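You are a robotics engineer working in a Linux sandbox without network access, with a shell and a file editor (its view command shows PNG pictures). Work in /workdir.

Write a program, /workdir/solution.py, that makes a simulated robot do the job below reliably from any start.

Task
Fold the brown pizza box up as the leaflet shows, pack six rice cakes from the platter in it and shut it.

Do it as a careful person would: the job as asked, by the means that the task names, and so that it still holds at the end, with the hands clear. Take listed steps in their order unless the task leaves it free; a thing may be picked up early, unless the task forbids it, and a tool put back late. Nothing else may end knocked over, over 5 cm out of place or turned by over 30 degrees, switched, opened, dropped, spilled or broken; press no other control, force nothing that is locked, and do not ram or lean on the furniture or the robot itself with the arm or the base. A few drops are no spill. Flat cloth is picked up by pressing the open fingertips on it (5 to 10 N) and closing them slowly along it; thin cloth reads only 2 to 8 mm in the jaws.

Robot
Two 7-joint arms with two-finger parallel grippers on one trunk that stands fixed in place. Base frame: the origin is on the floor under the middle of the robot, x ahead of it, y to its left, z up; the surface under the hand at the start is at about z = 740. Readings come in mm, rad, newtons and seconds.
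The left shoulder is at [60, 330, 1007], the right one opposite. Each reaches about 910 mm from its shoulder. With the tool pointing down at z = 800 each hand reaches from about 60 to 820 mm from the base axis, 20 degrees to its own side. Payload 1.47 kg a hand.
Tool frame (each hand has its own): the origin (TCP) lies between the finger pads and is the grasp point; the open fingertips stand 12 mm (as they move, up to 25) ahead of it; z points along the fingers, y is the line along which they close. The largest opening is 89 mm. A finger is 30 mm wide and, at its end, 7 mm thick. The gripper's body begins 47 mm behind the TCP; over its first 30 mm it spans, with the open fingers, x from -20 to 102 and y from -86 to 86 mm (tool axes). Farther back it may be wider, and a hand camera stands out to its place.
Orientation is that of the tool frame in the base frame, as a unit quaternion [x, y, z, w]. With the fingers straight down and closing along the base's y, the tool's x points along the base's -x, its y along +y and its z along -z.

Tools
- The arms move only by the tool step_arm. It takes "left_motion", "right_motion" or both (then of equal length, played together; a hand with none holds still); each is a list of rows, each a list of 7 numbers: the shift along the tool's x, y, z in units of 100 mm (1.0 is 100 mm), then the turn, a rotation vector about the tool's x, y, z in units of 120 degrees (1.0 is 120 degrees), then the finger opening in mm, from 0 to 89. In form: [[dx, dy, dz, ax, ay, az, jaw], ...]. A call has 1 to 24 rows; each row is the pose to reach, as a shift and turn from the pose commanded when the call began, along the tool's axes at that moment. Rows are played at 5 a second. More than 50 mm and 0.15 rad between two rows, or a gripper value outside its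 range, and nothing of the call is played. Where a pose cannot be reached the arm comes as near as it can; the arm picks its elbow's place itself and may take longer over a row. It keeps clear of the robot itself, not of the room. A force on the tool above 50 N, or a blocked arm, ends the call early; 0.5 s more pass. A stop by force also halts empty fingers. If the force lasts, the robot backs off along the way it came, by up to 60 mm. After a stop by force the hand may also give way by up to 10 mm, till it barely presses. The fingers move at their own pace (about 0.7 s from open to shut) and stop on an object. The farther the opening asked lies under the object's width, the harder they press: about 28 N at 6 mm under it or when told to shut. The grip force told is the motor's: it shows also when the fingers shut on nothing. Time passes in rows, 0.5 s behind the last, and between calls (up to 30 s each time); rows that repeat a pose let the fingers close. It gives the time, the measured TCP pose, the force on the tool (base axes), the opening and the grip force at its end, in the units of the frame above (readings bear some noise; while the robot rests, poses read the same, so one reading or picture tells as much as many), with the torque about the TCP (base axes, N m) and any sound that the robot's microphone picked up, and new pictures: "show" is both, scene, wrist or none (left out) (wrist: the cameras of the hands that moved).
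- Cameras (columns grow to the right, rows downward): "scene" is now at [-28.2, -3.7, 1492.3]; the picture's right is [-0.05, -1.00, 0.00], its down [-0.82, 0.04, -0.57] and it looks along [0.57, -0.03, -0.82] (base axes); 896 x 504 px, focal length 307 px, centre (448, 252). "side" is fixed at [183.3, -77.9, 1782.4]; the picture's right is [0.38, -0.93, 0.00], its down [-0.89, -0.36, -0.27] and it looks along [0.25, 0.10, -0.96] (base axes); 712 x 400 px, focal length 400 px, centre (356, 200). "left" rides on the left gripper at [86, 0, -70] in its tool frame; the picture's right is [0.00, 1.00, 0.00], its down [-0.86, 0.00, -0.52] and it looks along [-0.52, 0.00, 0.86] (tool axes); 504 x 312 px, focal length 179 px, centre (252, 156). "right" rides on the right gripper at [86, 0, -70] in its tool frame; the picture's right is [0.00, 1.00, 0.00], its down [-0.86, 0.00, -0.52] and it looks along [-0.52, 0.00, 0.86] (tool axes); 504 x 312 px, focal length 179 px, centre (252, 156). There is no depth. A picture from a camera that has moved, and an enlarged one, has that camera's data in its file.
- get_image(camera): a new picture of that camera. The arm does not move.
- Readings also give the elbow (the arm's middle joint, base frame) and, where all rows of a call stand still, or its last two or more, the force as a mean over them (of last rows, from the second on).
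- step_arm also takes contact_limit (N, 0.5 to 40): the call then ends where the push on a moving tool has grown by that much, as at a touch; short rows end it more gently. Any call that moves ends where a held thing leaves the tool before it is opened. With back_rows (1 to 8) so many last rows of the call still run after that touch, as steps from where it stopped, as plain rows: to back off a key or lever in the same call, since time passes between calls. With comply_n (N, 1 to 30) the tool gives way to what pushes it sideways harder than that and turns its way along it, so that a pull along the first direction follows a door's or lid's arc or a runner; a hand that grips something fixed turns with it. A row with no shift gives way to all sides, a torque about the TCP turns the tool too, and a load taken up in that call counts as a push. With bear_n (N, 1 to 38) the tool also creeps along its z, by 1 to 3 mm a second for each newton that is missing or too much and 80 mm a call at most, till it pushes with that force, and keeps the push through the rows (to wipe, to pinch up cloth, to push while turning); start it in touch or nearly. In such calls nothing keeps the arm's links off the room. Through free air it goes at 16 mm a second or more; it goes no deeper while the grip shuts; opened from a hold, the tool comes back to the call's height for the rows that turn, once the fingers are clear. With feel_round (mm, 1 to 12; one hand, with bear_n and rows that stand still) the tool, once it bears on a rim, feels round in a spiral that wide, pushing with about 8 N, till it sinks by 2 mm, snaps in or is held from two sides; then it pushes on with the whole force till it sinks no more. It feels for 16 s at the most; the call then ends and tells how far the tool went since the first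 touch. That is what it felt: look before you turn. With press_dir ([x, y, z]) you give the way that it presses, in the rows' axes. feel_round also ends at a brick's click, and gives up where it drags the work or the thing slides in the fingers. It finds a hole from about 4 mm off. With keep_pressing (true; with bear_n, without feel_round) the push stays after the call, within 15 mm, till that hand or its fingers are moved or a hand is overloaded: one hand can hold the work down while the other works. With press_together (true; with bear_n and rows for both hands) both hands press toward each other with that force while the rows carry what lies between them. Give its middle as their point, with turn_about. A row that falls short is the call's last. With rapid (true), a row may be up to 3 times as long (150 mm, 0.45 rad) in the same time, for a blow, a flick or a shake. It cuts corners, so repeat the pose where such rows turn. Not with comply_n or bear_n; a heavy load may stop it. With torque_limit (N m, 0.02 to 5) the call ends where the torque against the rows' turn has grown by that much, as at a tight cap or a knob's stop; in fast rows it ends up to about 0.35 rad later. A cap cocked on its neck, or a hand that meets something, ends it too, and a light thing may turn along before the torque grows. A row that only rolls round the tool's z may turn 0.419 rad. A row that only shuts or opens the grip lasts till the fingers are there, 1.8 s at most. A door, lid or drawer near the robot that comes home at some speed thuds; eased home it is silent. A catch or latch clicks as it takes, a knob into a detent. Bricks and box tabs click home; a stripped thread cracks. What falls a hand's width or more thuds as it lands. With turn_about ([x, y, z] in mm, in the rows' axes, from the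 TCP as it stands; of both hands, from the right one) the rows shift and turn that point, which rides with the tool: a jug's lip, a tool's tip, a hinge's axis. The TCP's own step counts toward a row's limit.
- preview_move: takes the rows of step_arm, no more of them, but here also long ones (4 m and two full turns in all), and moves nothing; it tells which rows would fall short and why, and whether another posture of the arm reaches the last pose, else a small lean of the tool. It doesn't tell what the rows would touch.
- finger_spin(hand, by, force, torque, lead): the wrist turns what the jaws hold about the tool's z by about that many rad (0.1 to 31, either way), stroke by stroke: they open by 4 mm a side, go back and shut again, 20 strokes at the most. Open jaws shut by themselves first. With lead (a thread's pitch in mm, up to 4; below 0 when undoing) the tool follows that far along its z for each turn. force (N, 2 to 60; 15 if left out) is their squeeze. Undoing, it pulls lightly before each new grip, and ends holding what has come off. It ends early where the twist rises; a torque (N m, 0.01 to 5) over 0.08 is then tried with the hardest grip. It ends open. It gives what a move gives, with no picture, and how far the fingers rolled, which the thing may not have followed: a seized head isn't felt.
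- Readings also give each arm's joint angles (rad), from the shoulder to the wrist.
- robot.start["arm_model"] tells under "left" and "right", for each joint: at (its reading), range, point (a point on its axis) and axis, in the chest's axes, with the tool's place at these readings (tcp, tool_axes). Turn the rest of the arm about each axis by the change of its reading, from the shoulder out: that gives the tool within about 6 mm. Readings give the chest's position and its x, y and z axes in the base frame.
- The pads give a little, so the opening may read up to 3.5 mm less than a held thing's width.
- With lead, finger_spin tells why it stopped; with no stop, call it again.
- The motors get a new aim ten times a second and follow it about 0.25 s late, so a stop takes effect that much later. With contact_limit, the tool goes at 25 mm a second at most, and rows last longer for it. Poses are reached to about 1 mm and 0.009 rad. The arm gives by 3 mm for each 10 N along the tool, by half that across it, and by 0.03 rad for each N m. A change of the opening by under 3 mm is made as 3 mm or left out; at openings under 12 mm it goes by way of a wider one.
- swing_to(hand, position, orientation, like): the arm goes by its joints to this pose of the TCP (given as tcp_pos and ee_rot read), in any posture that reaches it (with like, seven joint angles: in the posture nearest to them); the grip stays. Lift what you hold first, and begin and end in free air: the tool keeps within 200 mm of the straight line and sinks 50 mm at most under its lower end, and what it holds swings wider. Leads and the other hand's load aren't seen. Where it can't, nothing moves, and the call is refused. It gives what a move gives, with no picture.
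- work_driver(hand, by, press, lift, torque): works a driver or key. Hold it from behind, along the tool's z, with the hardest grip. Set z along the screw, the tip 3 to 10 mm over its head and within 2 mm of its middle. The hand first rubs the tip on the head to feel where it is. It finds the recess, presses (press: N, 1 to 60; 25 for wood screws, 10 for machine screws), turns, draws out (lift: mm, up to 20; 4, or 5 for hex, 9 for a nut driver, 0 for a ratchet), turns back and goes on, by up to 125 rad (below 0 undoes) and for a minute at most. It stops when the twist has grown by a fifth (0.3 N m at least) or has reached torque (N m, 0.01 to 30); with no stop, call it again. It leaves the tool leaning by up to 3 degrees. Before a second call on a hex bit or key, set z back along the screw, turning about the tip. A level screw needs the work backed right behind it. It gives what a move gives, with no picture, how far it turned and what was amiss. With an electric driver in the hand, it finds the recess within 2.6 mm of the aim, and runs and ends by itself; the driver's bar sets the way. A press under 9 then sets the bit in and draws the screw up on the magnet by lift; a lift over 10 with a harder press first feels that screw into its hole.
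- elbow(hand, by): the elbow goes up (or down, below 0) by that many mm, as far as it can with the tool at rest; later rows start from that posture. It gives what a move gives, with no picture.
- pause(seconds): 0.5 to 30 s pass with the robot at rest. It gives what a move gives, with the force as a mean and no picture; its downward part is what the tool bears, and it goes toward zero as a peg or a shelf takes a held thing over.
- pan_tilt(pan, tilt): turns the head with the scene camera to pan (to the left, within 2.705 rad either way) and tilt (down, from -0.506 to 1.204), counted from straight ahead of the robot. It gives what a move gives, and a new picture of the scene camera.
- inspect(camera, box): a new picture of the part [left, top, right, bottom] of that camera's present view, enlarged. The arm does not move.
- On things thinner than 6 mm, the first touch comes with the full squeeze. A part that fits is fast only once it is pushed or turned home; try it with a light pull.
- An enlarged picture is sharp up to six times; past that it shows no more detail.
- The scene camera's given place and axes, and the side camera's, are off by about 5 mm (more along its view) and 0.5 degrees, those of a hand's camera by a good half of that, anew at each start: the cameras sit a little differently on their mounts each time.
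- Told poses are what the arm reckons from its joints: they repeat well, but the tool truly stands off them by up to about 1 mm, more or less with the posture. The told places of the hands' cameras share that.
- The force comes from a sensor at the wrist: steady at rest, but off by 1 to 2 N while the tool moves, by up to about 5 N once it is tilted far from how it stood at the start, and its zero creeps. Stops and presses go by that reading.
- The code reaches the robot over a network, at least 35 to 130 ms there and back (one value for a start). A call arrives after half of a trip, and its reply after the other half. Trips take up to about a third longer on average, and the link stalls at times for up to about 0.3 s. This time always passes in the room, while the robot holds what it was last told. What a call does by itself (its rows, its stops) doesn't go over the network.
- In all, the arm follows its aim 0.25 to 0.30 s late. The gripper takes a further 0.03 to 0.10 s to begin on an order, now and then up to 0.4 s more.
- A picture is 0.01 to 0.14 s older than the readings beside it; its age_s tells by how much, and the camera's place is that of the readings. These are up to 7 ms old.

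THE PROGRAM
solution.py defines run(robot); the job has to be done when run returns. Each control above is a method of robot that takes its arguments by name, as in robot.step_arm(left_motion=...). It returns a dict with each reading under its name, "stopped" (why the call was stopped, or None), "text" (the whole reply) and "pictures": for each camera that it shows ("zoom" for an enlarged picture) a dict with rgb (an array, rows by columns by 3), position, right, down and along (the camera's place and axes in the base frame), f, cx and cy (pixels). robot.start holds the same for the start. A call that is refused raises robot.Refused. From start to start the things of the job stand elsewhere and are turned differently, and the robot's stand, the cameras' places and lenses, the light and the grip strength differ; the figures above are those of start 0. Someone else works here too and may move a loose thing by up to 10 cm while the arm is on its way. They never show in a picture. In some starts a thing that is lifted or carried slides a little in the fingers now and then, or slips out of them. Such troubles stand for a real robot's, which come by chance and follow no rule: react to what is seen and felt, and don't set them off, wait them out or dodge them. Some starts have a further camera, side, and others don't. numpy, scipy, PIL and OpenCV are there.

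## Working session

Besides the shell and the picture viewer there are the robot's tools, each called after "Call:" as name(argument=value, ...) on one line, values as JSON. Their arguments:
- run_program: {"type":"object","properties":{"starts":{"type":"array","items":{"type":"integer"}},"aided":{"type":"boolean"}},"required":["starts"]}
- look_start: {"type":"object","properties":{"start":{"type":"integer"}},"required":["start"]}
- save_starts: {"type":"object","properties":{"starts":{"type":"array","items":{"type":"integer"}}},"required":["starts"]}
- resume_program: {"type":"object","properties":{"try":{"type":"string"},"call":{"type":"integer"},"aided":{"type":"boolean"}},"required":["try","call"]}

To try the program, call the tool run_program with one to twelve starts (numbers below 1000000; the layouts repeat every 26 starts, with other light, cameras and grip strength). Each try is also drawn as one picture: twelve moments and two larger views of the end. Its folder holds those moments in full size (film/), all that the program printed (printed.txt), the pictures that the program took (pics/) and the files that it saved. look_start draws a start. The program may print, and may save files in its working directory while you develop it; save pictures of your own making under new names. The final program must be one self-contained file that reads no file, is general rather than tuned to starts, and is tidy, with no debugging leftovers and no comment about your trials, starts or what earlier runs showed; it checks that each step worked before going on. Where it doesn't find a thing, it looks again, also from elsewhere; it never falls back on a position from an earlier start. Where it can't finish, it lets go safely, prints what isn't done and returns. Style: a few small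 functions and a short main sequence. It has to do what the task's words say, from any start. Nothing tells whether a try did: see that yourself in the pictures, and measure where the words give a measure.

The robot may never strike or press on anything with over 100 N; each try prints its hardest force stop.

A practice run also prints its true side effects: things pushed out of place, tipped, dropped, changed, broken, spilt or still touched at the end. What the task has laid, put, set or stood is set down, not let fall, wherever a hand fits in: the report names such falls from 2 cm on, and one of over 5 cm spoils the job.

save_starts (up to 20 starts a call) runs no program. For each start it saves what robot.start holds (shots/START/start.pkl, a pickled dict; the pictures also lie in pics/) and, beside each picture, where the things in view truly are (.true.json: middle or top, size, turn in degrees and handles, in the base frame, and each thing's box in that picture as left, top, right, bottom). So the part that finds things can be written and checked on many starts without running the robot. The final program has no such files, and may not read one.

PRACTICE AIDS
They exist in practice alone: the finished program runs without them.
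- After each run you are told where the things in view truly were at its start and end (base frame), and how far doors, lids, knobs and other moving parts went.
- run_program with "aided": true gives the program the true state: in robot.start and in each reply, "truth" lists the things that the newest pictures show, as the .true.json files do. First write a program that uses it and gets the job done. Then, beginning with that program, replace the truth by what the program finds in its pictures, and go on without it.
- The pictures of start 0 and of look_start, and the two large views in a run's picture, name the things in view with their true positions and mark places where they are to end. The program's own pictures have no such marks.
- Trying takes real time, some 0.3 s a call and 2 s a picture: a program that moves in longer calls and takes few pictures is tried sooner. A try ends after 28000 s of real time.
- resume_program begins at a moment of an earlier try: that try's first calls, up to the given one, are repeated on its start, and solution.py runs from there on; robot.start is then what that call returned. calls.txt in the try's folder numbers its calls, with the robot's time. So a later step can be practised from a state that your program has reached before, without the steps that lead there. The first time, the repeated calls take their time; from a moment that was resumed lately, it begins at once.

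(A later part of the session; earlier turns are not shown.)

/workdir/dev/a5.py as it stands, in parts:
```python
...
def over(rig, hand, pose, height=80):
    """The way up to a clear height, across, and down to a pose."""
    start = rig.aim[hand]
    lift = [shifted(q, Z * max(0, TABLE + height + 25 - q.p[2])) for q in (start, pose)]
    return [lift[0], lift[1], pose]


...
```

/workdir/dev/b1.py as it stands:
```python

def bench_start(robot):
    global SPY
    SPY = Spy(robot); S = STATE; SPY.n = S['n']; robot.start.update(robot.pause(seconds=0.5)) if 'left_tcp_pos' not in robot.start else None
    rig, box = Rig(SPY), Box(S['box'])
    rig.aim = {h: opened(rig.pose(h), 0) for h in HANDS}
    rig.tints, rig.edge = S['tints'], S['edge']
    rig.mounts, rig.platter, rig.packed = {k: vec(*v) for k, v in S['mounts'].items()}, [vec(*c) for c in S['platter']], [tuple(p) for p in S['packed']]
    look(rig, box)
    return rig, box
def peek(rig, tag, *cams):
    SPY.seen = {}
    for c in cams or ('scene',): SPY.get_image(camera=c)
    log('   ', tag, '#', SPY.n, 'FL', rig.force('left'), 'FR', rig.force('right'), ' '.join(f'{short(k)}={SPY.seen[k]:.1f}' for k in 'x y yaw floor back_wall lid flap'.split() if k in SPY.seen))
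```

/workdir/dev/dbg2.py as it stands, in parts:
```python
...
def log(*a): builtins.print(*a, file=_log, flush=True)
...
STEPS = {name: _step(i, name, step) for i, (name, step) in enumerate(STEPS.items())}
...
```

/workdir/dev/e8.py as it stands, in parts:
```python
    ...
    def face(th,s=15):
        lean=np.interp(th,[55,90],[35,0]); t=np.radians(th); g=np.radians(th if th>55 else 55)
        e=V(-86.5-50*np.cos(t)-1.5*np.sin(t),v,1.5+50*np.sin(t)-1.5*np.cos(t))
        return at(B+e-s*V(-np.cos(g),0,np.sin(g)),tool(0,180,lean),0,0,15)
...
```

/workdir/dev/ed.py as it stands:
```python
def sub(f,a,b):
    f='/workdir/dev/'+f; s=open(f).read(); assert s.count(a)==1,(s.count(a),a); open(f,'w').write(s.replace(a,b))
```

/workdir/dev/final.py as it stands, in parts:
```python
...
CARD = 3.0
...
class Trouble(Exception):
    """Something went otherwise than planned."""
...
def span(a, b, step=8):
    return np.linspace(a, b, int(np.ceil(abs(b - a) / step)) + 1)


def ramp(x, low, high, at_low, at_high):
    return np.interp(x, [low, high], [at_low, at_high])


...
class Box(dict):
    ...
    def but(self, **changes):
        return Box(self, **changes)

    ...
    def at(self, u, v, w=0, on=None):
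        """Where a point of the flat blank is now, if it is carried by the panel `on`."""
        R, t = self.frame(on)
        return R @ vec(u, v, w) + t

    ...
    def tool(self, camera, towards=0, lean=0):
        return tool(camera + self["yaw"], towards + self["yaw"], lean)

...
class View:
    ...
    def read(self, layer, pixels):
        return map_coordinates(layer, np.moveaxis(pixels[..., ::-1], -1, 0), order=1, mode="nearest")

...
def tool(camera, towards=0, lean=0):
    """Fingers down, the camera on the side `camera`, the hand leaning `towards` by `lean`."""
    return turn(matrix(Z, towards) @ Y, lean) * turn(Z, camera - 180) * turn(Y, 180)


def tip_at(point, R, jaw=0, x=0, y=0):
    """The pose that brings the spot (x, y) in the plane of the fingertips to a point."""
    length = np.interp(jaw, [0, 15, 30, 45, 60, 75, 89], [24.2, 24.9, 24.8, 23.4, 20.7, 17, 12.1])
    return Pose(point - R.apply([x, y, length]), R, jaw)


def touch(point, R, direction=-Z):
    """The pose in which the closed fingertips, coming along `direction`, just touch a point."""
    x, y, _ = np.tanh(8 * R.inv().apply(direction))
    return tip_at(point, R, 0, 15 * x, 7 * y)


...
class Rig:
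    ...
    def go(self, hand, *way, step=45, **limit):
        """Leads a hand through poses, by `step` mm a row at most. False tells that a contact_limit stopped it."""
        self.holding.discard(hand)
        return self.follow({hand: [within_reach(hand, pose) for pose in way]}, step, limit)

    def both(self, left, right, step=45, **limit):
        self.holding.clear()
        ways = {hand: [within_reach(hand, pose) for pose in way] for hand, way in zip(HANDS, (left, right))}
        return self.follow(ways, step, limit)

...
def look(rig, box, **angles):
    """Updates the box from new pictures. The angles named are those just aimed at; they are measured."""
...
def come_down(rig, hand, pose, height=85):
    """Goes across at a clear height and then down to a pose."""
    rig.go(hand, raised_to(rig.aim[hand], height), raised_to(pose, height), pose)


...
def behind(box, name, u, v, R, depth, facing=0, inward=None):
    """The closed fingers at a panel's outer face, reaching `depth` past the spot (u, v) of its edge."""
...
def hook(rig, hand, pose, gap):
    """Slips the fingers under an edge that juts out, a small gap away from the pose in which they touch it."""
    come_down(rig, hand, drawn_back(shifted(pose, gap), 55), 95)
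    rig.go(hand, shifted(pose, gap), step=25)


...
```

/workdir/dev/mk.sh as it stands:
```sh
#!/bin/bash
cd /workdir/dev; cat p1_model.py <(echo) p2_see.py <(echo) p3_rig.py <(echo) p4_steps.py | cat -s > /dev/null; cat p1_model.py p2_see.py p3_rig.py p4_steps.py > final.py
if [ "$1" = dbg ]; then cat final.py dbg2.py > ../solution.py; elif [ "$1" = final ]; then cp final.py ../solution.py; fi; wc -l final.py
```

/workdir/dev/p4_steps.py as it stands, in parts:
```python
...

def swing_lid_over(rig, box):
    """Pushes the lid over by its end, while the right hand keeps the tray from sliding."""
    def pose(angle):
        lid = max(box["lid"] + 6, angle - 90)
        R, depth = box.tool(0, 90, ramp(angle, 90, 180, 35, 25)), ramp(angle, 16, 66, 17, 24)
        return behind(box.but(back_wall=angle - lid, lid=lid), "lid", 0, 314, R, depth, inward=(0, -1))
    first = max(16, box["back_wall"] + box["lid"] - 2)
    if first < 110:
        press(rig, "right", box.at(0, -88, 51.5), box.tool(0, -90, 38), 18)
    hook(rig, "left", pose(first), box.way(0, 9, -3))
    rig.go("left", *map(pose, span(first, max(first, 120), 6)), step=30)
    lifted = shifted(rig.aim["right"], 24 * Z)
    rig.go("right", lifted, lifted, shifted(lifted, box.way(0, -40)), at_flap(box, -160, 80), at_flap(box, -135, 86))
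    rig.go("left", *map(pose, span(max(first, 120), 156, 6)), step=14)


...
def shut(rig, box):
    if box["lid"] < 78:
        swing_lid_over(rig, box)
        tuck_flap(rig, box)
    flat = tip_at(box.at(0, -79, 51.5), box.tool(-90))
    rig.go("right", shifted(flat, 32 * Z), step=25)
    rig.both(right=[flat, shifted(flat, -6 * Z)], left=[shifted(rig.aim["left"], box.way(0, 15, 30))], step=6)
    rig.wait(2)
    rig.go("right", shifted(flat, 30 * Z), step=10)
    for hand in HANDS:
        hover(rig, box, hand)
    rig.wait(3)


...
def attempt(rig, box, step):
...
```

```bash
cd /workdir && cat runs/033_start210/log.txt | cut -c1-200 | head -45; echo ------; cat runs/032_start210/log.txt | cut -c1-200 | head -70
```

```text
  look #288 t=0 cpu=1.1 x=550 y=-5 yaw=0.3 sh [0.7  0.99 0.94]  | err [0.1 1.2 0.3] | true FFE=90
    bear right [-0.7  3.1 17.2]
    VARIANT 66 12 # 302 FL [0.5 0.5 0.3] FR [0.1 0.3 0.4] x=548.0 y=-11.0 yaw=-1.0 floor=0.0 BW=90.5 lid=63.4 flap=54.5
    (-97.5, 78) # 304 FL [0.3 1.1 1.7] FR [-0.7 -1.3  0.3] x=548.0 y=-11.0 yaw=-1.0 floor=0.0 lid=63.0 flap=68.3
    (-91, 70) # 306 FL [0.8 0.9 1.4] FR [ 0.2 -1.3  0.6] x=548.0 y=-11.0 yaw=-1.0 floor=0.0 lid=63.1 flap=81.3
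    (-83, 63.5) # 308 FL [1.3 0.9 0.2] FR [-0.2 -1.8  0.7] x=548.0 y=-11.0 yaw=-1.0 floor=0.0 lid=63.9 flap=93.0
    (-75, 59) # 310 FL [0.9 0.7 0.1] FR [-0.1 -1.6  0.9] x=548.0 y=-11.0 yaw=-1.0 floor=0.0 lid=65.0 flap=104.4
    VARIANT 67 4 # 314 FL [ 0.6 -0.2  0.4] FR [0.2 0.1 0.3] x=548.0 y=-11.0 yaw=-1.0 floor=0.0 BW=90.5 lid=64.3 flap=56.7
    (-97.5, 78) # 316 FL [0.5 0.8 1.4] FR [-0.7 -1.4  0.4] x=548.0 y=-11.0 yaw=-1.0 floor=0.0 lid=64.7 flap=76.6
    (-91, 70) # 318 FL [0.8 0.7 0.1] FR [-0.2 -1.6  0.8] x=548.0 y=-11.0 yaw=-1.0 floor=0.0 lid=65.4 flap=88.4
    (-83, 63.5) # 320 FL [ 1.   0.5 -0.1] FR [-0.4 -1.9  0.9] x=548.0 y=-11.0 yaw=-1.0 floor=0.0 lid=69.4 flap=96.6
    (-75, 59) # 322 FL [ 1.2  0.  -0.6] FR [ 0.1 -2.   0.9] x=548.0 y=-11.0 yaw=-1.0 floor=0.0 lid=71.5 flap=105.7
    VARIANT 71 12 # 326 FL [0.8 0.  0.4] FR [-0.3  0.4  0.4] x=548.0 y=-11.0 yaw=-1.0 floor=0.0 BW=89.5 lid=69.7 flap=59.1
    (-100, 70) # 328 FL [ 1.1  0.3 -0.3] FR [-0.1 -0.5  0.7] x=548.0 y=-11.0 yaw=-1.0 floor=0.0 BW=89.1 lid=70.5 flap=76.5
    (-90, 62) # 330 FL [ 0.9  0.5 -0.3] FR [ 0.3 -1.3  0.9] x=548.0 y=-11.0 yaw=-1.0 floor=0.0 lid=72.2 flap=89.2
    (-83, 60.5) # 332 FL [1.  1.1 0.2] FR [-0.4 -1.8  0.6] x=548.0 y=-11.0 yaw=-1.0 floor=0.0 lid=72.8 flap=98.5
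    (-75, 59) # 334 FL [1.  0.9 0.2] FR [ 0.8 -2.   0.8] x=548.0 y=-11.0 yaw=-1.0 floor=0.0 lid=73.3 flap=109.6
    VARIANT 71 12 # 338 FL [ 1.3 -0.5  0. ] FR [0.2 0.2 0.9] x=548.0 y=-11.0 yaw=-1.0 floor=0.0 BW=89.6 lid=70.0 flap=60.3
    (-100, 70) # 340 FL [ 1.1 -0.6 -0.8] FR [ 0.6 -0.6  1.4] x=548.0 y=-11.0 yaw=-1.0 floor=0.0 lid=75.8 flap=74.5
    (-90, 60) # 342 FL [ 0.9 -0.5 -0.8] FR [ 0.7 -1.   1. ] x=548.0 y=-10.0 yaw=-1.0 floor=0.0 BW=85.9 lid=77.2 flap=89.7
    (-83, 57.5) # 344 FL [ 1.  -0.4 -0.8] FR [ 0.  -0.9  1.2] x=547.0 y=-6.0 yaw=-1.0 floor=0.0 lid=77.6 flap=93.5
    (-75, 55) # 346 FL [ 1.  -0.4 -0.8] FR [ 0.9 -0.8  1.3] x=547.0 y=4.0 yaw=0.0 floor=0.0 lid=78.2 flap=91.6
  LET GO NoneType: None 
  look #354 t=567.3 cpu=3.1 x=548 y=5 yaw=-0.3 lid=42 BW=52 sh [0.71 0.99 0.86]  | err [ 0.7  0.8 -0.3] | true lid=45
== 19 shut the lid #354 t=567.3
    r6 None # 356 FL [ 0.6 -0.4 -0.6] FR [0.2 0.7 1.4] x=547.0 y=4.0 yaw=0.0 floor=0.0
    r3 None # 358 FL [ 0.7 -0.3 -0.5] FR [-0.1  1.4  4.9] x=547.0 y=4.0 yaw=0.0 floor=0.0
    r2 None # 360 FL [ 0.7 -0.3 -0.6] FR [-1.   1.9 12.7] x=547.0 y=4.0 yaw=0.0 floor=0.0
    r1 None # 362 FL [ 0.8 -0.2 -0.5] FR [ 0.2  4.  15.8] x=547.0 y=4.0 yaw=0.0 floor=0.0
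    r1 None # 364 FL [ 0.7 -0.3 -0.6] FR [-0.7  3.4 18.1] x=547.0 y=4.0 yaw=0.0 floor=0.0
    bear right [-0.9  2.7 16.7]
    l6 None # 366 FL [ 1.  -0.7 -0.9] FR [-0.5  3.5 18.1] x=547.0 y=4.0 yaw=0.0 floor=0.0 lid=44.7 flap=59.8
    l3 None # 368 FL [ 1.2 -0.4 -1. ] FR [-0.3  4.  17.9] x=547.0 y=4.0 yaw=0.0 floor=0.0 lid=44.7 flap=59.8
    l6 None # 370 FL [ 1.  -0.1 -0.7] FR [-0.8  3.6 18.1] x=547.0 y=4.0 yaw=0.0 floor=0.0 lid=54.7 flap=59.8
    r16 None # 372 FL [ 0.9 -0.3 -0.9] FR [0.4 0.  0.7] x=545.0 y=0.0 yaw=-1.0 floor=0.0 lid=54.7 flap=59.8
    l13 None # 374 FL [1.4 0.6 3.2] FR [0.3 0.3 0.7] x=549.0 y=-63.0 yaw=2.0 floor=0.0 BW=81.6 lid=59.2 flap=59.8
    l5 None # 376 FL [ 1.  -0.2 -0.6] FR [0.3 0.1 0.9] x=549.0 y=-63.0 yaw=2.0 floor=0.0 BW=77.6 lid=57.9 flap=59.7
    tuck left [ 1.  -0.2 -0.6] [0.3 0.1 0.9]
  look #378 t=591.6 cpu=3.2 x=549 y=-59 yaw=2.3 sh [0.44 0.58] SEARCHED | err [0.3 3.7 0.3] | true lid=58 BW=78
    l5 None # 380 FL [-5.8 22.4 28.2] FR [  4.  -13.7  -1.3] x=553.0 y=-75.0 yaw=-1.0 floor=0.0 BW=90.6 lid=49.8 flap=73.4
    tuck left [-5.8 22.4 28.2] [  4.  -13.7  -1.3]
    r14 None # 382 FL [-0.2  4.5 11. ] FR [ 1.1 -3.5  0.8] x=553.0 y=-76.0 yaw=2.0 floor=0.0 BW=90.5 lid=58.8 flap=107.2
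    tuck right [-0.2  4.5 11. ] [ 1.1 -3.5  0.8]
   #383 t=602.3 stopped in row 6 (left hand): the force on the tool changed by as much as was asked; the commanded pose now li 
    l8r8 stopped in row 6 (le # 384 FL [-0.4  2.6  3.1] FR [ 0.9 -2.2 -0.4] x=554.0 y=-79.0 yaw=1.0 floor=0.0 BW=90.0 lid=59.0 flap=104.4
------
  look #288 t=0 cpu=1.2 x=550 y=-5 yaw=0.3 sh [0.7  0.99 0.95]  | err [0.1 1.2 0.3] | true FFE=90
== 19 shut the lid #288 t=0
    r6 None # 290 FL [ 0.8 -0.3 -0.7] FR [0.2 0.2 1. ] x=550.0 y=-6.0 yaw=0.0 floor=0.0 flap=54.4
    r3 None # 292 FL [ 0.7 -0.3 -0.6] FR [-0.6  1.   7.2] x=550.0 y=-6.0 yaw=0.0 floor=0.0 flap=54.4
    r1 None # 294 FL [ 0.7 -0.4 -0.7] FR [-1.4  0.4 13.6] x=550.0 y=-6.0 yaw=0.0 floor=0.0 flap=54.4
    r1 None # 296 FL [ 0.7 -0.3 -0.7] FR [-1.   1.2 16.5] x=550.0 y=-6.0 yaw=0.0 floor=0.0 flap=54.4
    bear right [-1.2  1.  15.5]
    l5 None # 298 FL [ 1.1 -0.9 -1.1] FR [-0.8  1.3 16. ] x=550.0 y=-6.0 yaw=0.0 floor=0.0 lid=-1.7 flap=54.4
    l3 None # 300 FL [ 1.3 -0.2 -0.6] FR [-1.2  1.4 16.5] x=550.0 y=-6.0 yaw=0.0 floor=0.0 lid=-1.7 flap=58.7
    l18 None # 302 FL [ 1.2  0.5 -0.5] FR [-1.1  1.3 16.2] x=550.0 y=-6.0 yaw=0.0 floor=0.0 lid=28.6 flap=54.7
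    r16 None # 304 FL [ 0.9  0.2 -0.7] FR [-0.1  0.   0.2] x=550.0 y=-6.0 yaw=0.0 floor=0.0 lid=28.8 flap=54.7
    l13 None # 306 FL [ 0.8 -0.2 -0.2] FR [0.1 0.1 0.4] x=550.0 y=-6.0 yaw=0.0 floor=0.0 lid=65.7 flap=54.7
    l5 None # 308 FL [ 0.6 -0.6 -0.1] FR [0.2 0.3 0.4] x=550.0 y=-6.0 yaw=0.0 floor=0.0 lid=65.2 flap=54.6
    tuck left [ 0.6 -0.6 -0.1] [0.2 0.3 0.4]
  look #310 t=525.4 cpu=1.0 x=550 y=-7 yaw=0.4 sh [0.97 0.71]  | err [ 0.5 -0.7  0.4] | true FFE=90
    l4 None # 312 FL [1.  0.4 0.2] FR [0.3 0.3 0.3] x=550.0 y=-6.0 yaw=0.0 floor=0.0 BW=90.5 lid=70.5 flap=54.5
    tuck left [1.  0.4 0.2] [0.3 0.3 0.3]
    r13 None # 314 FL [1.3 0.5 0.2] FR [-0.6 -2.2  1.2] x=550.0 y=-6.0 yaw=0.0 floor=0.0 lid=74.4 flap=99.7
    tuck right [1.3 0.5 0.2] [-0.6 -2.2  1.2]
    l8r8 None # 316 FL [1.1 0.5 1. ] FR [0.3 0.2 0.3] x=550.0 y=-6.0 yaw=0.0 floor=0.0 BW=87.7 lid=88.2 flap=90.4
    r3 None # 318 FL [0.9 0.5 0.9] FR [0.1 0.2 0.3] x=550.0 y=-6.0 yaw=0.0 floor=0.0 BW=87.2 lid=89.1 flap=89.6
    tuck right [0.9 0.5 0.9] [0.1 0.2 0.3]
    r2 None # 320 FL [ 1.2 -0.6  0.4] FR [-0.1  0.2  0.1] x=550.0 y=-6.0 yaw=0.0 floor=0.0 BW=87.2 lid=89.2 flap=89.6
    l7r7 None # 322 FL [ 1.1 -0.5 -0.9] FR [-4.5 -0.4 11. ] x=550.0 y=-6.0 yaw=0.0 floor=0.0 BW=87.5 lid=92.4 flap=86.3
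    r4 None # 325 FL [ 0.8 -0.4 -0.9] FR [0.  0.  0.1] x=550.0 y=-6.0 yaw=0.0 floor=0.0 BW=87.5 lid=92.4 flap=86.0
    l9 None # 327 FL [ 0.9 -0.4 -0.5] FR [0.3 0.2 0.5] x=550.0 y=-6.0 yaw=0.0 floor=0.0 lid=92.4 flap=86.0
    r12 None # 329 FL [ 0.9 -0.3 -0.5] FR [0.1 0.2 0.6] x=550.0 y=-6.0 yaw=0.0 floor=0.0 lid=92.4 flap=86.0
  look #333 t=552.5 cpu=4.5 x=550 y=-6 yaw=0.3 lid=93 BW=87 sh [0.75 0.82 0.74]  | err [ 0.1 -0.3  0.3] | true flap=86 FFE=90 lid=92
```

```bash
cd /workdir/dev && cat p2_see.py
```

```text
# ---------------------------------------------------------------- Seeing

class View:
    """A picture with its camera."""

    def __init__(self, camera, picture):
        self.camera, self.f, self.centre = camera, picture["f"], vec(picture["cx"], picture["cy"]) - 0.5
        self.told = vec(*picture["position"]), vec(picture["right"], picture["down"], picture["along"])
        self.rgb = np.moveaxis(cv2.GaussianBlur(picture["rgb"].astype(np.float32), (0, 0), 0.6) + 8, 2, 0)
        red, green, blue = self.rgb
        self.tint, self.light = np.log(red / blue), np.log(red + green + blue + 20)
        self.red = np.clip(np.log(red / green), 0, 0.6)

    def mount(self, error):
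        """Corrects the camera's told place by a shift and a turn in its own axes."""
        self.eye = self.told[0] + error[:3] @ self.told[1]
        self.axes = matrix(error[3:]) @ self.told[1]
        return self

    def tune(self, card):
        """Works out how brown each pixel is, from the tint that this camera gives to the card."""
        self.warmth = self.rgb[0] - self.rgb[2] * np.exp(card - 0.34)
        self.brown = np.clip((self.tint - card + 0.25) / 0.16, 0, 1) * np.clip(self.warmth / 8 - 0.5, 0, 1)
        return self

    def depth(self, points):
        return np.maximum((points - self.eye) @ self.axes[2], 1)

    def pixel(self, points):
        return self.centre + self.f * ((points - self.eye) @ self.axes[:2].T) / self.depth(points)[..., None]

    def contains(self, pixels):
        return (np.abs(pixels - self.centre) < self.centre - 4).all(-1)

    def shows(self, points):
        """Whether points are in the picture and not behind the camera's own hand."""
        pixels = self.pixel(points)
        right, down = np.moveaxis(pixels - self.centre, -1, 0) / self.f
        hand = down > np.interp(np.abs(right), [0.08, 0.13, 0.4, 0.8], [0.07, 0.27, 0.55, 0.65])
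        return (self.depth(points) > 40) & self.contains(pixels) & ~(hand & (self.camera in HANDS))

    def read(self, layer, pixels):
        return map_coordinates(layer, np.moveaxis(pixels[..., ::-1], -1, 0), order=1, mode="nearest")

    def contrast(self, layer, inside, outside):
        """By how much a layer is higher at the first points than at the second, up to a limit."""
        rise = self.read(layer, self.pixel(inside)) - self.read(layer, self.pixel(outside))
        return np.clip(rise, -0.25, 0.25) * self.shows(outside)

    def across(self, points, along):
        """The direction across lines in the picture, and the step in space for one pixel that way."""
        side = unit(np.cross(points - self.eye, along))
        way = unit(side @ self.axes[:2].T)
        return way, side / (way * (self.pixel(points + side) - self.pixel(points))).sum(-1, keepdims=True)


class Marks(namedtuple("Marks", "panel place along")):
    """Places on the rims of panels, with the rim's direction there."""

    def only(self, chosen):
        return Marks(*(column[chosen] for column in self))

    def placed(self, frames):
        R, t = frames[0][self.panel], frames[1][self.panel]
        return np.einsum("nij,nj->ni", R, self.place) + t, np.einsum("nij,nj->ni", R, self.along)

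    def shown(self, frames, view):
        return self.only(view.shows(self.placed(frames)[0]))


def rim_marks():
    rows = []
    for index, panel in enumerate(PANELS.values()):
        corners = np.array(panel.outline)
        for a, b in zip(corners, np.roll(corners, -1, 0)):
            count = round(norm(b - a) / 6)
            places = [a + (b - a) * (k + 0.5) / count for k in range(count)]
            rows += [(index, (*place, w), (*unit(b - a), 0)) for place in places for w in (-CARD / 2, CARD / 2)]
    return Marks(*map(np.array, zip(*rows)))


RIM = rim_marks()
MOUNT_SLACK = np.outer([1, 1, 2], [2, 2, 3, 0.3, 0.3, 0.3])
Match = namedtuple("Match", "marks way target noise tried")


def first_hit(frames, eye, points):
    """How far along the rays from the eye (0) through the points (1) they meet card."""
    nearest = np.full(len(points), np.inf)
    for panel, R, t in zip(PANELS.values(), *frames):
        corners = np.array(panel.outline)
        outward = unit(np.roll(corners, -1, 0) - corners) @ [[0, -1, 0], [1, 0, 0]]
        normals = np.vstack([outward, Z, -Z]) @ R.T
        room = np.r_[(outward[:, :2] * corners).sum(1), CARD / 2, CARD / 2] + normals @ (t - eye)
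        rate = (points - eye) @ normals.T + 1e-9
        enter = np.where(rate < 0, room / rate, 0).max(1)
        leave = np.where(rate > 0, room / rate, np.inf).min(1)
        nearest = np.where(enter < leave, np.minimum(nearest, enter), nearest)
    return nearest


def on_outline(frames, view, marks):
    """The marks that lie on the box's outline in a view, all running the same way round it."""
    points, along = marks.placed(frames)
    step = view.across(points, along)[1]
    card = np.isfinite([first_hit(frames, view.eye, points + k * step) for k in (-5, -2, -0.1, 0.1, 2, 5)])
    forward, backward = card[:3].all(0) & ~card[3:].any(0), card[3:].all(0) & ~card[:3].any(0)
    return Marks(marks.panel, marks.place, marks.along * np.where(backward, -1, 1)[:, None]).only(forward | backward)


def match_outline(frames, view, reach):
    """For each mark on the outline, the place across it, within `reach` mm, where brown ends in the picture."""
    marks = on_outline(frames, view, RIM.shown(frames, view))
    points, along = marks.placed(frames)
    way, step = view.across(points, along)
    size, offsets = norm(step, axis=1), span(-24, 24, 0.5)
    line = view.pixel(points)[:, None] + way[:, None] * offsets[:, None]
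    brown = gaussian_filter1d(view.read(view.brown, line), 1.5)
    fall = -gaussian_filter1d(view.read(view.warmth, line), 1.5, order=1)
    ends = (np.roll(brown, 6, 1) > 0.6) & (np.roll(brown, -6, 1) < 0.4)
    score = np.where(ends & (np.abs(offsets) < np.minimum(20, 1.5 + reach / size)[:, None]), fall, 0)
    rows, best = np.arange(len(score)), score.argmax(1)
    before, peak, after = (fall[rows, best + k] for k in (-1, 0, 1))
    found = (score[rows, best] > 0.3) & (peak > before) & (peak > after)
    target = (line[rows, best] * way).sum(1) + (after - before) / (4 * (2 * peak - before - after) + 1e-9)
    return Match(marks.only(found), way[found], target[found], (0.5 + 0.6 / size)[found], len(found))


def fit(guess, views, mounts=None):
    """The box, and the cameras' mounts if given, fitted to its outline; also the share of that found in each view."""
    slack = dict(x=8, y=8, yaw=3, **{name: 4 for name in PANELS if abs(guess[name]) > 3})

    def unpack(values):
        if mounts:
            mounts.update(zip(CAMERAS, values[len(slack):].reshape(MOUNT_SLACK.shape) * MOUNT_SLACK))
            for view in views:
                view.mount(mounts[view.camera])
        return guess.but(**{name: guess[name] + value * slack[name] for name, value in zip(slack, values)})

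    def misses(values):
        frames = unpack(values).frames()
        return [((view.pixel(match.marks.placed(frames)[0]) * match.way).sum(1) - match.target) / match.noise
                for view, match in zip(views, matches)]

    values = np.zeros(len(slack) + MOUNT_SLACK.size * bool(mounts))
    for reach in (14, 7, 3, 2):
        matches = [match_outline(unpack(values).frames(), view, reach) for view in views]
        values = least_squares(lambda v: np.concatenate([*misses(v), 3 * v]), values,
                               loss="cauchy", f_scale=reach / 3, max_nfev=8).x
    shares = [(np.abs(miss) < 1.5).sum() / max(60, match.tried) for miss, match in zip(misses(values), matches)]
    return unpack(values), shares


def search(guess, views, reach):
    """The place within `reach` mm of a guess at which the box's outline best parts brown from other colours."""
    shifts = grid(span(-reach, reach, 12), span(-reach, reach, 12), 0).reshape(-1, 1, 3)

    def best_shift(box):
        frames, score = box.frames(), 0
        for view in views:
            points, along = on_outline(frames, view, RIM).only(np.s_[::4]).placed(frames)
            step = 10 * unit(view.across(points, along)[1])
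            score += view.contrast(view.tint, points - step + shifts, points + step + shifts).sum(1)
        x, y, _ = shifts[score.argmax(), 0]
        return score.max(), box.but(x=box["x"] + x, y=box["y"] + y)
    found = [best_shift(guess.but(yaw=guess["yaw"] + by)) for by in span(-30, 30, 5)]
    return max(found, key=lambda pair: pair[0])[1]


def edge_support(box, view):
    """How much of the rim in sight lies on edges in the picture, less a share of the rest. No edge counts twice."""
    frames = box.frames()
    points, along = RIM.shown(frames, view).placed(frames)
    sight = first_hit(frames, view.eye, points) > 0.995
    pixels, way = view.pixel(points[sight]), view.across(points[sight], along[sight])[0]
    line = pixels[:, None] + way[:, None] * span(-2.5, 2.5, 1)[:, None]
    profiles = view.read(view.light, line), view.read(view.tint, line)
    rises = [np.abs(profile[:, 2:] - profile[:, :-2]).max(1) for profile in profiles]
    on_edge = np.minimum(np.hypot(*rises) / 0.15, 1) * view.read(view.brown, line).max(1)
    return ((on_edge - 0.4) / np.exp(-cdist(pixels, pixels, "sqeuclidean") / 18).sum(1)).sum()


def fold_reached(box, views, before, after):
    """The box at that stage of a fold, between two sets of angles, which the edges in the pictures support best."""
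    first = next(iter(after))
    rates = {name: (after[name] - before[name]) / max(10, after[first] - before[first]) for name in after} | {first: 1}
    stages = [box.but(**{name: after[name] + rates[name] * by for name in after})
              for by in np.arange(6, min(0, before[first]) - after[first] - 4, -3)]
    return max(stages, key=lambda stage: sum(edge_support(stage, view) for view in views))


def card_tint(box, view):
    points = box.at(0, 0) + grid(span(-75, 75, 15), span(-180, 300, 15), 0) @ box.frame()[0].T
    return np.percentile(view.read(view.tint, view.pixel(points)) * view.shows(points), 75)


def table_edge(box, views):
    """The x of the table's near edge, where its pale top ends."""
    points = grid(span(160, box["x"] - 60, 1), box["y"] + span(-350, 450, 10), TABLE)
    score = sum(view.contrast(view.light, points + k * X, points - k * X).sum(1) for view in views for k in (1.5, 3, 6))
    return points[score.argmax(), 0, 0]


def cakes_in(view, middle):
    """x, y and yaw of the cakes around a place, the clearest first: each has a red sticker with white all round it."""
    points = grid(middle[0] + span(-270, 270, 1), middle[1] + span(-310, 310, 1), CAKE_TOP)
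    pixels, radius = view.pixel(points), np.hypot(*np.mgrid[-27:28, -27:28])
    red, brown, light = (view.read(layer, pixels) for layer in (view.red, view.brown, view.light))
    light = cv2.GaussianBlur(light, (0, 0), 1.5)

    def ring(inner, outer):
        band = (radius >= inner) & (radius < outer)
        return band / band.sum()
    sticker = cv2.filter2D(red, -1, ring(0, 11) - ring(12, 17))
    darkest = cv2.erode(light * view.contains(pixels), np.uint8(ring(14, 17) > 0))
    white = (cv2.filter2D(brown, -1, ring(14, 18)) < 0.35) & (darkest > np.percentile(view.light, 90) - 0.7)
    peaks = (sticker > 0.075) & (sticker == cv2.dilate(sticker, np.ones((31, 31)))) & white
    by_x, by_y = np.gradient(light)
    sides = np.minimum(np.hypot(by_x, by_y), 0.03) * np.exp(4j * np.arctan2(by_y, by_x))
    return [vec(*points[i, j, :2], np.angle(sides[i - 27:i + 28, j - 27:j + 28][radius > 16].sum(), deg=True) / 4)
            for i, j in sorted(np.argwhere(peaks[27:-27, 27:-27]) + 27, key=lambda peak: -sticker[tuple(peak)])]


def apart(a, b):
    return norm(a[:2] - b[:2])


def find_cakes(views, middle):
    cakes = []
    for cake in (cake for view in views for cake in cakes_in(view, middle)):
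        if all(apart(cake, other) > 36 for other in cakes):
            cakes.append(cake)
    return cakes
```

```bash
cd /workdir/dev && cp p4_steps.py p4_steps.033 && python - <<'EOF'
s = open('p4_steps.py').read()
a = s.index('def swing_lid_over(rig, box):')
b = s.index('    flat = tip_at(box.at(0, -79, 51.5), box.tool(-90))')
new = '''def at_front(box, v, height=59, lean=12, jaw=0):
    """The fingers' narrow side facing the box, with the bulk of the hand behind them."""
    return tip_at(box.at(0, v, height), box.tool(-90, -90, lean), jaw, -15)


def over_lid(box, lid, v=216.5, back_wall=90):
    """The fingertips on the lid's outer face."""
    bent = box.but(back_wall=back_wall, lid=lid)
    R = box.tool(0, 90, ramp(back_wall, 55, 90, 50, 32))
    return touch(bent.at(0, v, -CARD / 2, "lid"), R, bent.way(0, 0, 1, "lid"))


def swing_lid_over(rig, box):
    """Lifts the lid by its end and pushes it over."""
    def pose(angle):
        lid = max(box["lid"] + 6, angle - 90)
        R, depth = box.tool(0, 90, ramp(angle, 90, 180, 35, 25)), ramp(angle, 16, 66, 17, 24)
        return behind(box.but(back_wall=angle - lid, lid=lid), "lid", 0, 314, R, depth, inward=(0, -1))
    first = max(16, box["back_wall"] + box["lid"] - 2)
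    hook(rig, "left", pose(first), box.way(0, 9, -3))
    rig.go("left", *map(pose, span(first, 156, 6)), step=22)
    rig.go("left", over_lid(box, 66, 290), over_lid(box, 66), step=12)


def push_lid_over(rig, box):
    """A lid that has sprung back is pushed near its crease, so that the back wall comes upright first."""
    lid, walls = box["lid"], span(box["back_wall"], 90, 6)
    way = [over_lid(box, ramp(wall, 50, 90, lid, lid + 8), 158, wall) for wall in walls]
    hook(rig, "left", way[0], box.way(0, 12))
    rig.go("left", *way, over_lid(box, 63, 180), over_lid(box, 66), step=10)


def tuck_flap(rig, box):
    """After a fresh look, the left hand lowers the lid while the right steers the flap in behind the front wall."""
    rig.go("right", at_front(box, -135, 45), at_front(box, -135, 86))
    rig.holding.add("left")
    seen = box.but(back_wall=90, lid=66)
    look(rig, seen)
    box.update(x=seen["x"], y=seen["y"], yaw=seen["yaw"])
    inward = [at_front(box, *spot) for spot in ((-108, 88), (-97.5, 78), (-91, 70), (-83, 63.5), (-75, 59))]
    rig.go("left", over_lid(box, 66), step=12)
    rig.go("right", *inward, step=7)
    angles = span(67, 87, 2)
    guiding = [at_front(box, v) for v in np.interp(angles, [76, 79, 87], [-75, -78, -94])]
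    if not rig.both(left=[over_lid(box, angle) for angle in angles], right=guiding, contact_limit=20):
        rig.both(left=[over_lid(box, 66)], right=[at_front(box, -170, 80)], step=8)
        raise Trouble("the flap did not go in")
    rig.go("right", at_front(box, -100, 85), step=15)


def shut(rig, box):
    """The right hand's open fingers stand at the front wall while the lid comes over, so that the tray can't slide."""
    if box["lid"] < 78:
        come_down(rig, "right", at_front(box, -110, 37, 20, 70), 100)
        rig.go("right", at_front(box, -94, 37, 20, 70), step=8)
        (push_lid_over if box["lid"] > 30 else swing_lid_over)(rig, box)
        tuck_flap(rig, box)
'''
open('p4_steps.py', 'w').write(s[:a] + new + s[b:])
EOF
./mk.sh && python lint.py
cat > b5.py <<'EOF'
def spy_moves(rig):
    play = rig.play
    def f(paths, limit):
        r = play(paths, limit); peek(rig, ''.join(h[0] + str(len(p)) for h, p in paths.items()) + ' ' + str(r)[:20]); return r
    rig.play = f
def run(robot):
    try:
        rig, box = bench_start(robot)
        spy_moves(rig)
        step = list(STEPS.values())[19]
        global tuck_flap
        good = tuck_flap
        def bad(rig, box):
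            rig.go("right", at_front(box, -135, 45), at_front(box, -170, 86))
            rig.go("left", *(over_lid(box, a) for a in span(67, 86, 2)), contact_limit=20)
            rig.both(left=[over_lid(box, 66)], right=[at_front(box, -170, 80)], step=8)
            raise Trouble("forced")
        tuck_flap = bad
        if not step(rig, box):
            tuck_flap = good
            log('RESULT', attempt(rig, box, step))
    except Exception: log(traceback.format_exc())
EOF
cat final.py dbg2.py state210.py b1.py b5.py > ../solution.py
```

```text
1158 final.py
unused run
long fit 23
long pack 21
unused arg __missing__ name
lines 1159 max 120 >120: 0 >130 0
```

Call:
resume_program(try="028_start210", call=285, aided=true)

```text
start 210: the program ran to its end; ended at 577 s after 71 calls; force stops 0; side effects: none; picture: runs/034_start210/film.png
truly, at the start (base frame, mm): brown pizza box middle [650.0, 116.0, 741.0], turned 0.0 degrees; rice cake middle [650.0, -168.0, 758.0], turned -94.0 degrees; brown pizza box inside top [650.0, 118.0, 743.0], turned 0.0 degrees; rice cake middle [725.0, -168.0, 758.0], turned -89.0 degrees; rice cake middle [575.0, -168.0, 758.0], turned -87.0 degrees; rice cake middle [575.0, -242.0, 758.0], turned -87.0 degrees; rice cake middle [650.0, -242.0, 758.0], turned -94.0 degrees; rice cake middle [725.0, -242.0, 758.0], turned -89.0 degrees; brown pizza box left side middle [538.0, 116.0, 741.0], turned to 0.0 degrees (shut 90.0, open 0.0); brown pizza box left front ear middle [538.0, -1.0, 741.0], turned to -0.0 degrees (shut 90.0, open 0.0); brown pizza box left back ear middle [539.0, 233.0, 741.0], turned to 0.0 degrees (shut 90.0, open 0.0); brown pizza box front wall middle [650.0, 0.0, 741.0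], turned to -0.0 degrees (shut 90.0, open 0.0); brown pizza box back wall middle [650.0, 233.0, 741.0], turned to -0.0 degrees (shut 90.0, open 0.0); brown pizza box wall top middle [650.0, -29.0, 741.0], turned to -0.0 degrees (shut 90.0, open 0.0); brown pizza box inner wall middle [650.0, -57.0, 741.0], turned to 0.0 degrees (shut 90.0, open 0.0); brown pizza box left lid wing middle [548.0, 348.0, 741.0], turned to 0.0 degrees (shut 90.0, open 0.0)
truly, at the end (base frame, mm): brown pizza box middle [550.0, -3.0, 741.0], turned 1.0 degrees; rice cake middle [499.0, 35.0, 757.0], turned -88.0 degrees; brown pizza box inside top [550.0, -1.0, 743.0], turned 1.0 degrees; rice cake middle [501.0, -34.0, 757.0], turned -88.0 degrees; rice cake middle [548.0, 36.0, 757.0], turned -88.0 degrees; rice cake middle [550.0, -34.0, 757.0], turned -88.0 degrees; rice cake middle [598.0, 38.0, 757.0], turned -88.0 degrees; rice cake middle [598.0, -32.0, 757.0], turned -89.0 degrees; brown pizza box wall top middle [552.0, -91.0, 792.0], turned to 83.0 degrees (shut 90.0, open 0.0); brown pizza box lid flap middle [551.0, -83.0, 771.0], turned to 86.0 degrees (shut 90.0, open 0.0); brown pizza box front wall middle [552.0, -94.0, 767.0], turned to 89.5 degrees (shut 90.0, open 0.0); brown pizza box inner wall middle [552.0, -88.0, 768.0], turned to 97.5 degrees (shut 90.0, open 0.0); brown pizza box lid middle [550.0, 4.0, 792.0], turned to 92.4 degrees (shut 90.0, open 0.0); brown pizza box right lid wing middle [631.0, 3.0, 772.0], turned to 92.9 degrees (shut 90.0, open 0.0); brown pizza box right side middle [637.0, -1.0, 767.0], turned to 89.2 degrees (shut 90.0, open 0.0); platter middle [650.0, -205.0, 746.0], turned -90.0 degrees
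truly, parts that move: brown pizza box left side turns from 90 (shut) to 0 (open) degrees: 0 at the start, 0 to 88.9 on the way, 88.9 at the end; brown pizza box left front ear turns from 90 (shut) to 0 (open) degrees: -0 at the start, -0 to -0 on the way, -0 at the end; brown pizza box left back ear turns from 90 (shut) to 0 (open) degrees: 0 at the start, 0 to 90 on the way, 89.5 at the end; brown pizza box front wall turns from 90 (shut) to 0 (open) degrees: -0 at the start, -0 to 89.6 on the way, 89.5 at the end; brown pizza box back wall turns from 90 (shut) to 0 (open) degrees: -0 at the start, -0 to 90.5 on the way, 87.5 at the end; brown pizza box wall top turns from 90 (shut) to 0 (open) degrees: -0 at the start, -0 to 83 on the way, 83 at the end; brown pizza box inner wall turns from 90 (shut) to 0 (open) degrees: 0 at the start, 0 to 97.5 on the way, 97.5 at the end; brown pizza box left lid wing turns from 90 (shut) to 0 (open) degrees: 0 at the start, 0 to 94.8 on the way, 94.4 at the end
```

```bash
cd /workdir; cat runs/034_start210/log.txt | cut -c1-200
```

```text
  look #288 t=0 cpu=1.0 x=550 y=-5 yaw=0.3 sh [0.7  0.99 0.95]  | err [0.1 1.2 0.3] | true FFE=90
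== 19 shut the lid #288 t=0
    r14 None # 290 FL [ 0.7 -0.3 -0.6] FR [0.  0.3 0.4] x=550.0 y=-6.0 yaw=0.0 floor=0.0 flap=54.4
    r2 None # 292 FL [ 0.8 -0.3 -0.6] FR [ 0.2 -1.1  0.7] x=550.0 y=-4.0 yaw=0.0 floor=0.0 flap=54.4
    l5 None # 294 FL [ 1.1 -0.7 -1. ] FR [-0.1 -0.4  0.6] x=550.0 y=-4.0 yaw=1.0 floor=0.0 flap=54.4
    l3 None # 296 FL [ 0.8  0.1 -0.7] FR [0.  0.2 0.5] x=550.0 y=-4.0 yaw=1.0 floor=0.0 lid=-1.7 flap=62.0
    l24 None # 298 FL [ 0.4  0.6 -0.6] FR [ 0.4 -0.3  0.4] x=550.0 y=-4.0 yaw=1.0 floor=0.0 lid=29.9 flap=54.7
    l6 None # 300 FL [ 1.1 -0.2 -0.1] FR [ 0.1 -0.4  1.1] x=550.0 y=-4.0 yaw=1.0 floor=0.0 lid=65.6 flap=54.7
    l8 None # 302 FL [ 1.  -0.7  0.2] FR [ 0.4 -0.5  0.2] x=550.0 y=-4.0 yaw=1.0 floor=0.0 lid=65.1 flap=54.5
    r3 None # 304 FL [ 1.3  0.1 -0.2] FR [0.  0.3 0.2] x=550.0 y=-4.0 yaw=1.0 floor=0.0 BW=90.5 lid=65.0 flap=54.5
    l11 None # 306 FL [ 1.  -0.6  1.1] FR [0.1 0.3 0.3] x=550.0 y=-4.0 yaw=1.0 floor=0.0 BW=90.5 lid=84.1
    l4r4 None # 308 FL [ 1.1 -0.2 -0.6] FR [0.2 0.  0.5] x=550.0 y=-4.0 yaw=1.0 floor=0.0 BW=88.1 lid=68.6 flap=53.5
  LET GO Traceback (most recent call last):   File "solution.py", line 1106, in step     action(rig, box, *arguments)     ~~~~~~^^^^^^^^^^^^^^^^^^^^^^   File "solution.py", line 1075, in shut     tuck
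    l3 None # 310 FL [ 0.9 -0.2 -0.6] FR [0.2 0.1 0.7] x=550.0 y=-4.0 yaw=1.0 floor=0.0 BW=72.4 lid=56.9 flap=53.5
    l8 None # 312 FL [ 0.8 -0.6 -0.8] FR [0.2 0.2 0.5] x=550.0 y=-4.0 yaw=1.0 floor=0.0 flap=53.5
    r3 None # 314 FL [ 0.9 -0.4 -0.6] FR [0.2 0.2 0.3] x=550.0 y=-4.0 yaw=1.0 floor=0.0 lid=42.8 flap=53.5
    r12 None # 316 FL [ 0.8 -0.4 -0.7] FR [0.3 0.4 0.4] x=550.0 y=-4.0 yaw=1.0 floor=0.0 lid=42.8 flap=53.5
  look #319 t=533.4 cpu=3.7 x=550 y=-4 yaw=0.7 lid=41 BW=51 sh [0.64 0.99 0.95]  | err [ 0.1  0.4 -0.3] | true FFE=90 lid=43
  FAILED CHECK shut the lid
== 19 shut the lid #319 t=533.4
    r14 None # 321 FL [ 0.8 -0.3 -0.7] FR [0.4 0.3 0.4] x=550.0 y=-4.0 yaw=1.0 floor=0.0
    r2 None # 323 FL [ 0.7 -0.4 -0.6] FR [ 0.5 -1.4  0.8] x=550.0 y=-3.0 yaw=1.0 floor=0.0
    l7 None # 325 FL [ 1.3 -1.  -1.6] FR [ 0.1 -0.3  0.9] x=550.0 y=-2.0 yaw=1.0 floor=0.0 BW=48.6 lid=42.7
    l3 None # 327 FL [ 1.3 -0.9 -1.5] FR [0.3 0.3 0.6] x=550.0 y=-2.0 yaw=1.0 floor=0.0 BW=48.6 lid=42.7
    l17 None # 329 FL [ 0.6  0.  -0.8] FR [ 0.4 -0.8  0.7] x=550.0 y=-3.0 yaw=1.0 floor=0.0 lid=65.6 flap=53.5
    r2 None # 331 FL [ 1.  -0.1 -0.5] FR [0.2 0.5 0.5] x=550.0 y=-3.0 yaw=1.0 floor=0.0 BW=89.8 lid=66.3 flap=53.5
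    tuck right [ 1.  -0.1 -0.5] [0.2 0.5 0.5]
  look #333 t=551.1 cpu=0.9 x=551 y=-4 yaw=1.2 sh [0.97 0.78]  | err [ 0.6 -1.   0.2] | true 
    l1 None # 335 FL [ 1.1 -0.1 -0.3] FR [0.2 0.3 0.4] x=550.0 y=-3.0 yaw=1.0 floor=0.0 BW=89.7 lid=66.4 flap=53.5
    tuck left [ 1.1 -0.1 -0.3] [0.2 0.3 0.4]
    r13 None # 337 FL [1.  1.5 0.5] FR [-0.5 -1.7  0.7] x=550.0 y=-3.0 yaw=1.0 floor=0.0 lid=70.1 flap=94.6
    tuck right [1.  1.5 0.5] [-0.5 -1.7  0.7]
    l11r11 None # 339 FL [1.1 0.1 0.3] FR [0.2 0.5 0.5] x=550.0 y=-3.0 yaw=1.0 floor=0.0 BW=87.8 lid=88.2 flap=90.5
    r2 None # 341 FL [ 0.9 -0.3 -0.4] FR [0.3 0.6 0.5] x=550.0 y=-3.0 yaw=1.0 floor=0.0 BW=87.2 lid=88.9 flap=89.8
    tuck right [ 0.9 -0.3 -0.4] [0.3 0.6 0.5]
    r2 None # 343 FL [ 0.8 -0.7 -0.6] FR [ 0.6 -0.4  0.1] x=550.0 y=-3.0 yaw=1.0 floor=0.0 BW=87.2 lid=88.9 flap=89.8
    l7r7 None # 345 FL [ 0.8 -0.4 -1. ] FR [-3.3 -0.9 10. ] x=550.0 y=-3.0 yaw=1.0 floor=0.0 BW=87.5 lid=92.3 flap=86.1
    r4 None # 348 FL [ 0.9 -0.4 -1. ] FR [0.1 0.2 0.2] x=550.0 y=-3.0 yaw=1.0 floor=0.0 BW=87.5 lid=92.4 flap=86.0
    l9 None # 350 FL [ 0.6 -0.7 -0.8] FR [0.3 0.2 0.3] x=550.0 y=-3.0 yaw=1.0 floor=0.0 lid=92.4 flap=86.0
    r12 None # 352 FL [ 0.6 -0.1 -0.4] FR [0.2 0.5 0.4] x=550.0 y=-3.0 yaw=1.0 floor=0.0 lid=92.4 flap=86.0
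  look #356 t=577.0 cpu=3.2 x=550 y=-3 yaw=1.1 lid=95 BW=88 sh [0.77 0.97 0.93]  | err [ 0.3 -0.1  0.1] | true flap=86 lid=92
RESULT True
```

```bash
cd /workdir/dev && python - <<'EOF'
from ed import sub
sub('p4_steps.py', 'at_front(box, -94, 37, 20, 70), step=8', 'at_front(box, -96, 37, 20, 70), step=8')
EOF
./mk.sh dbg; ls /workdir /workdir/start0 /workdir/start0/pics; ls /workdir/*.png /workdir/dev/*.png 2>/dev/null | head -40
```

```text
1158 final.py
/workdir:
dev
my
pics
pr.sh
runs
sheet.py
shots
solution.py
start0

/workdir/start0:
pics

/workdir/start0/pics:
000_left.json
000_left.png
000_right.json
000_right.png
000_scene.json
000_scene.png
000_side.json
000_side.png
```

View /workdir/runs/034_start210/film.png

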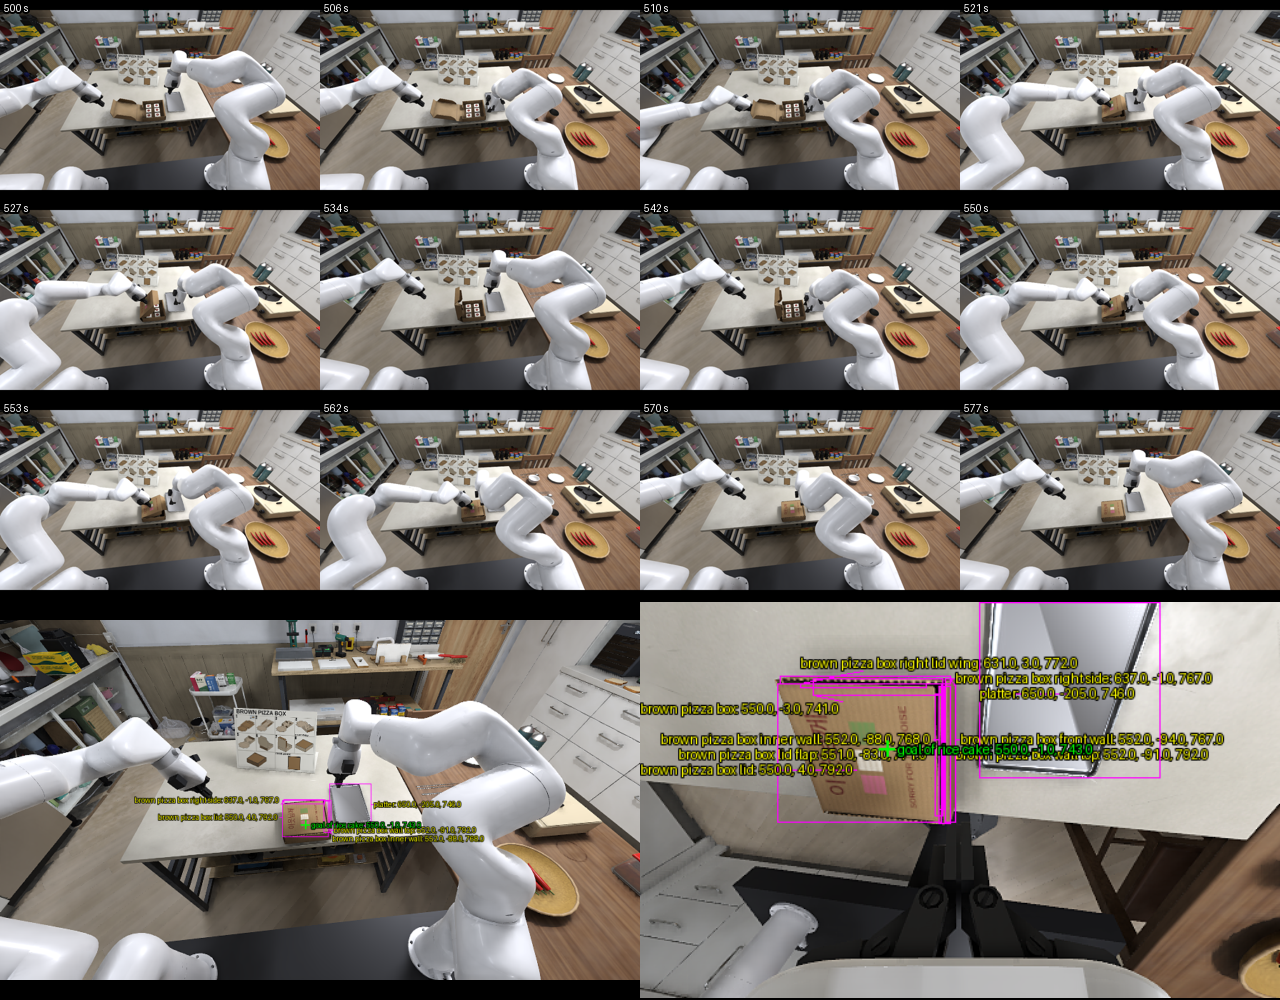

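```bash
cd /workdir && ls my | head -80; ls runs | head -20; ls runs/001*/pics | head
```

```text
leaf.png
m0.png
m18.png
m9.png
s.png
s1.png
s2.png
top.png
003_start0
004_start0
005_start0
006_start0
007_start0
008_start0
009_start0
010_start0
011_start0
012_start0
014_start0
014_start26
014_start52
015_start0
015_start12
015_start2
015_start26
016_start0
016_start2
017_start2ls: cannot access 'runs/001*/pics': No such file or directory
```

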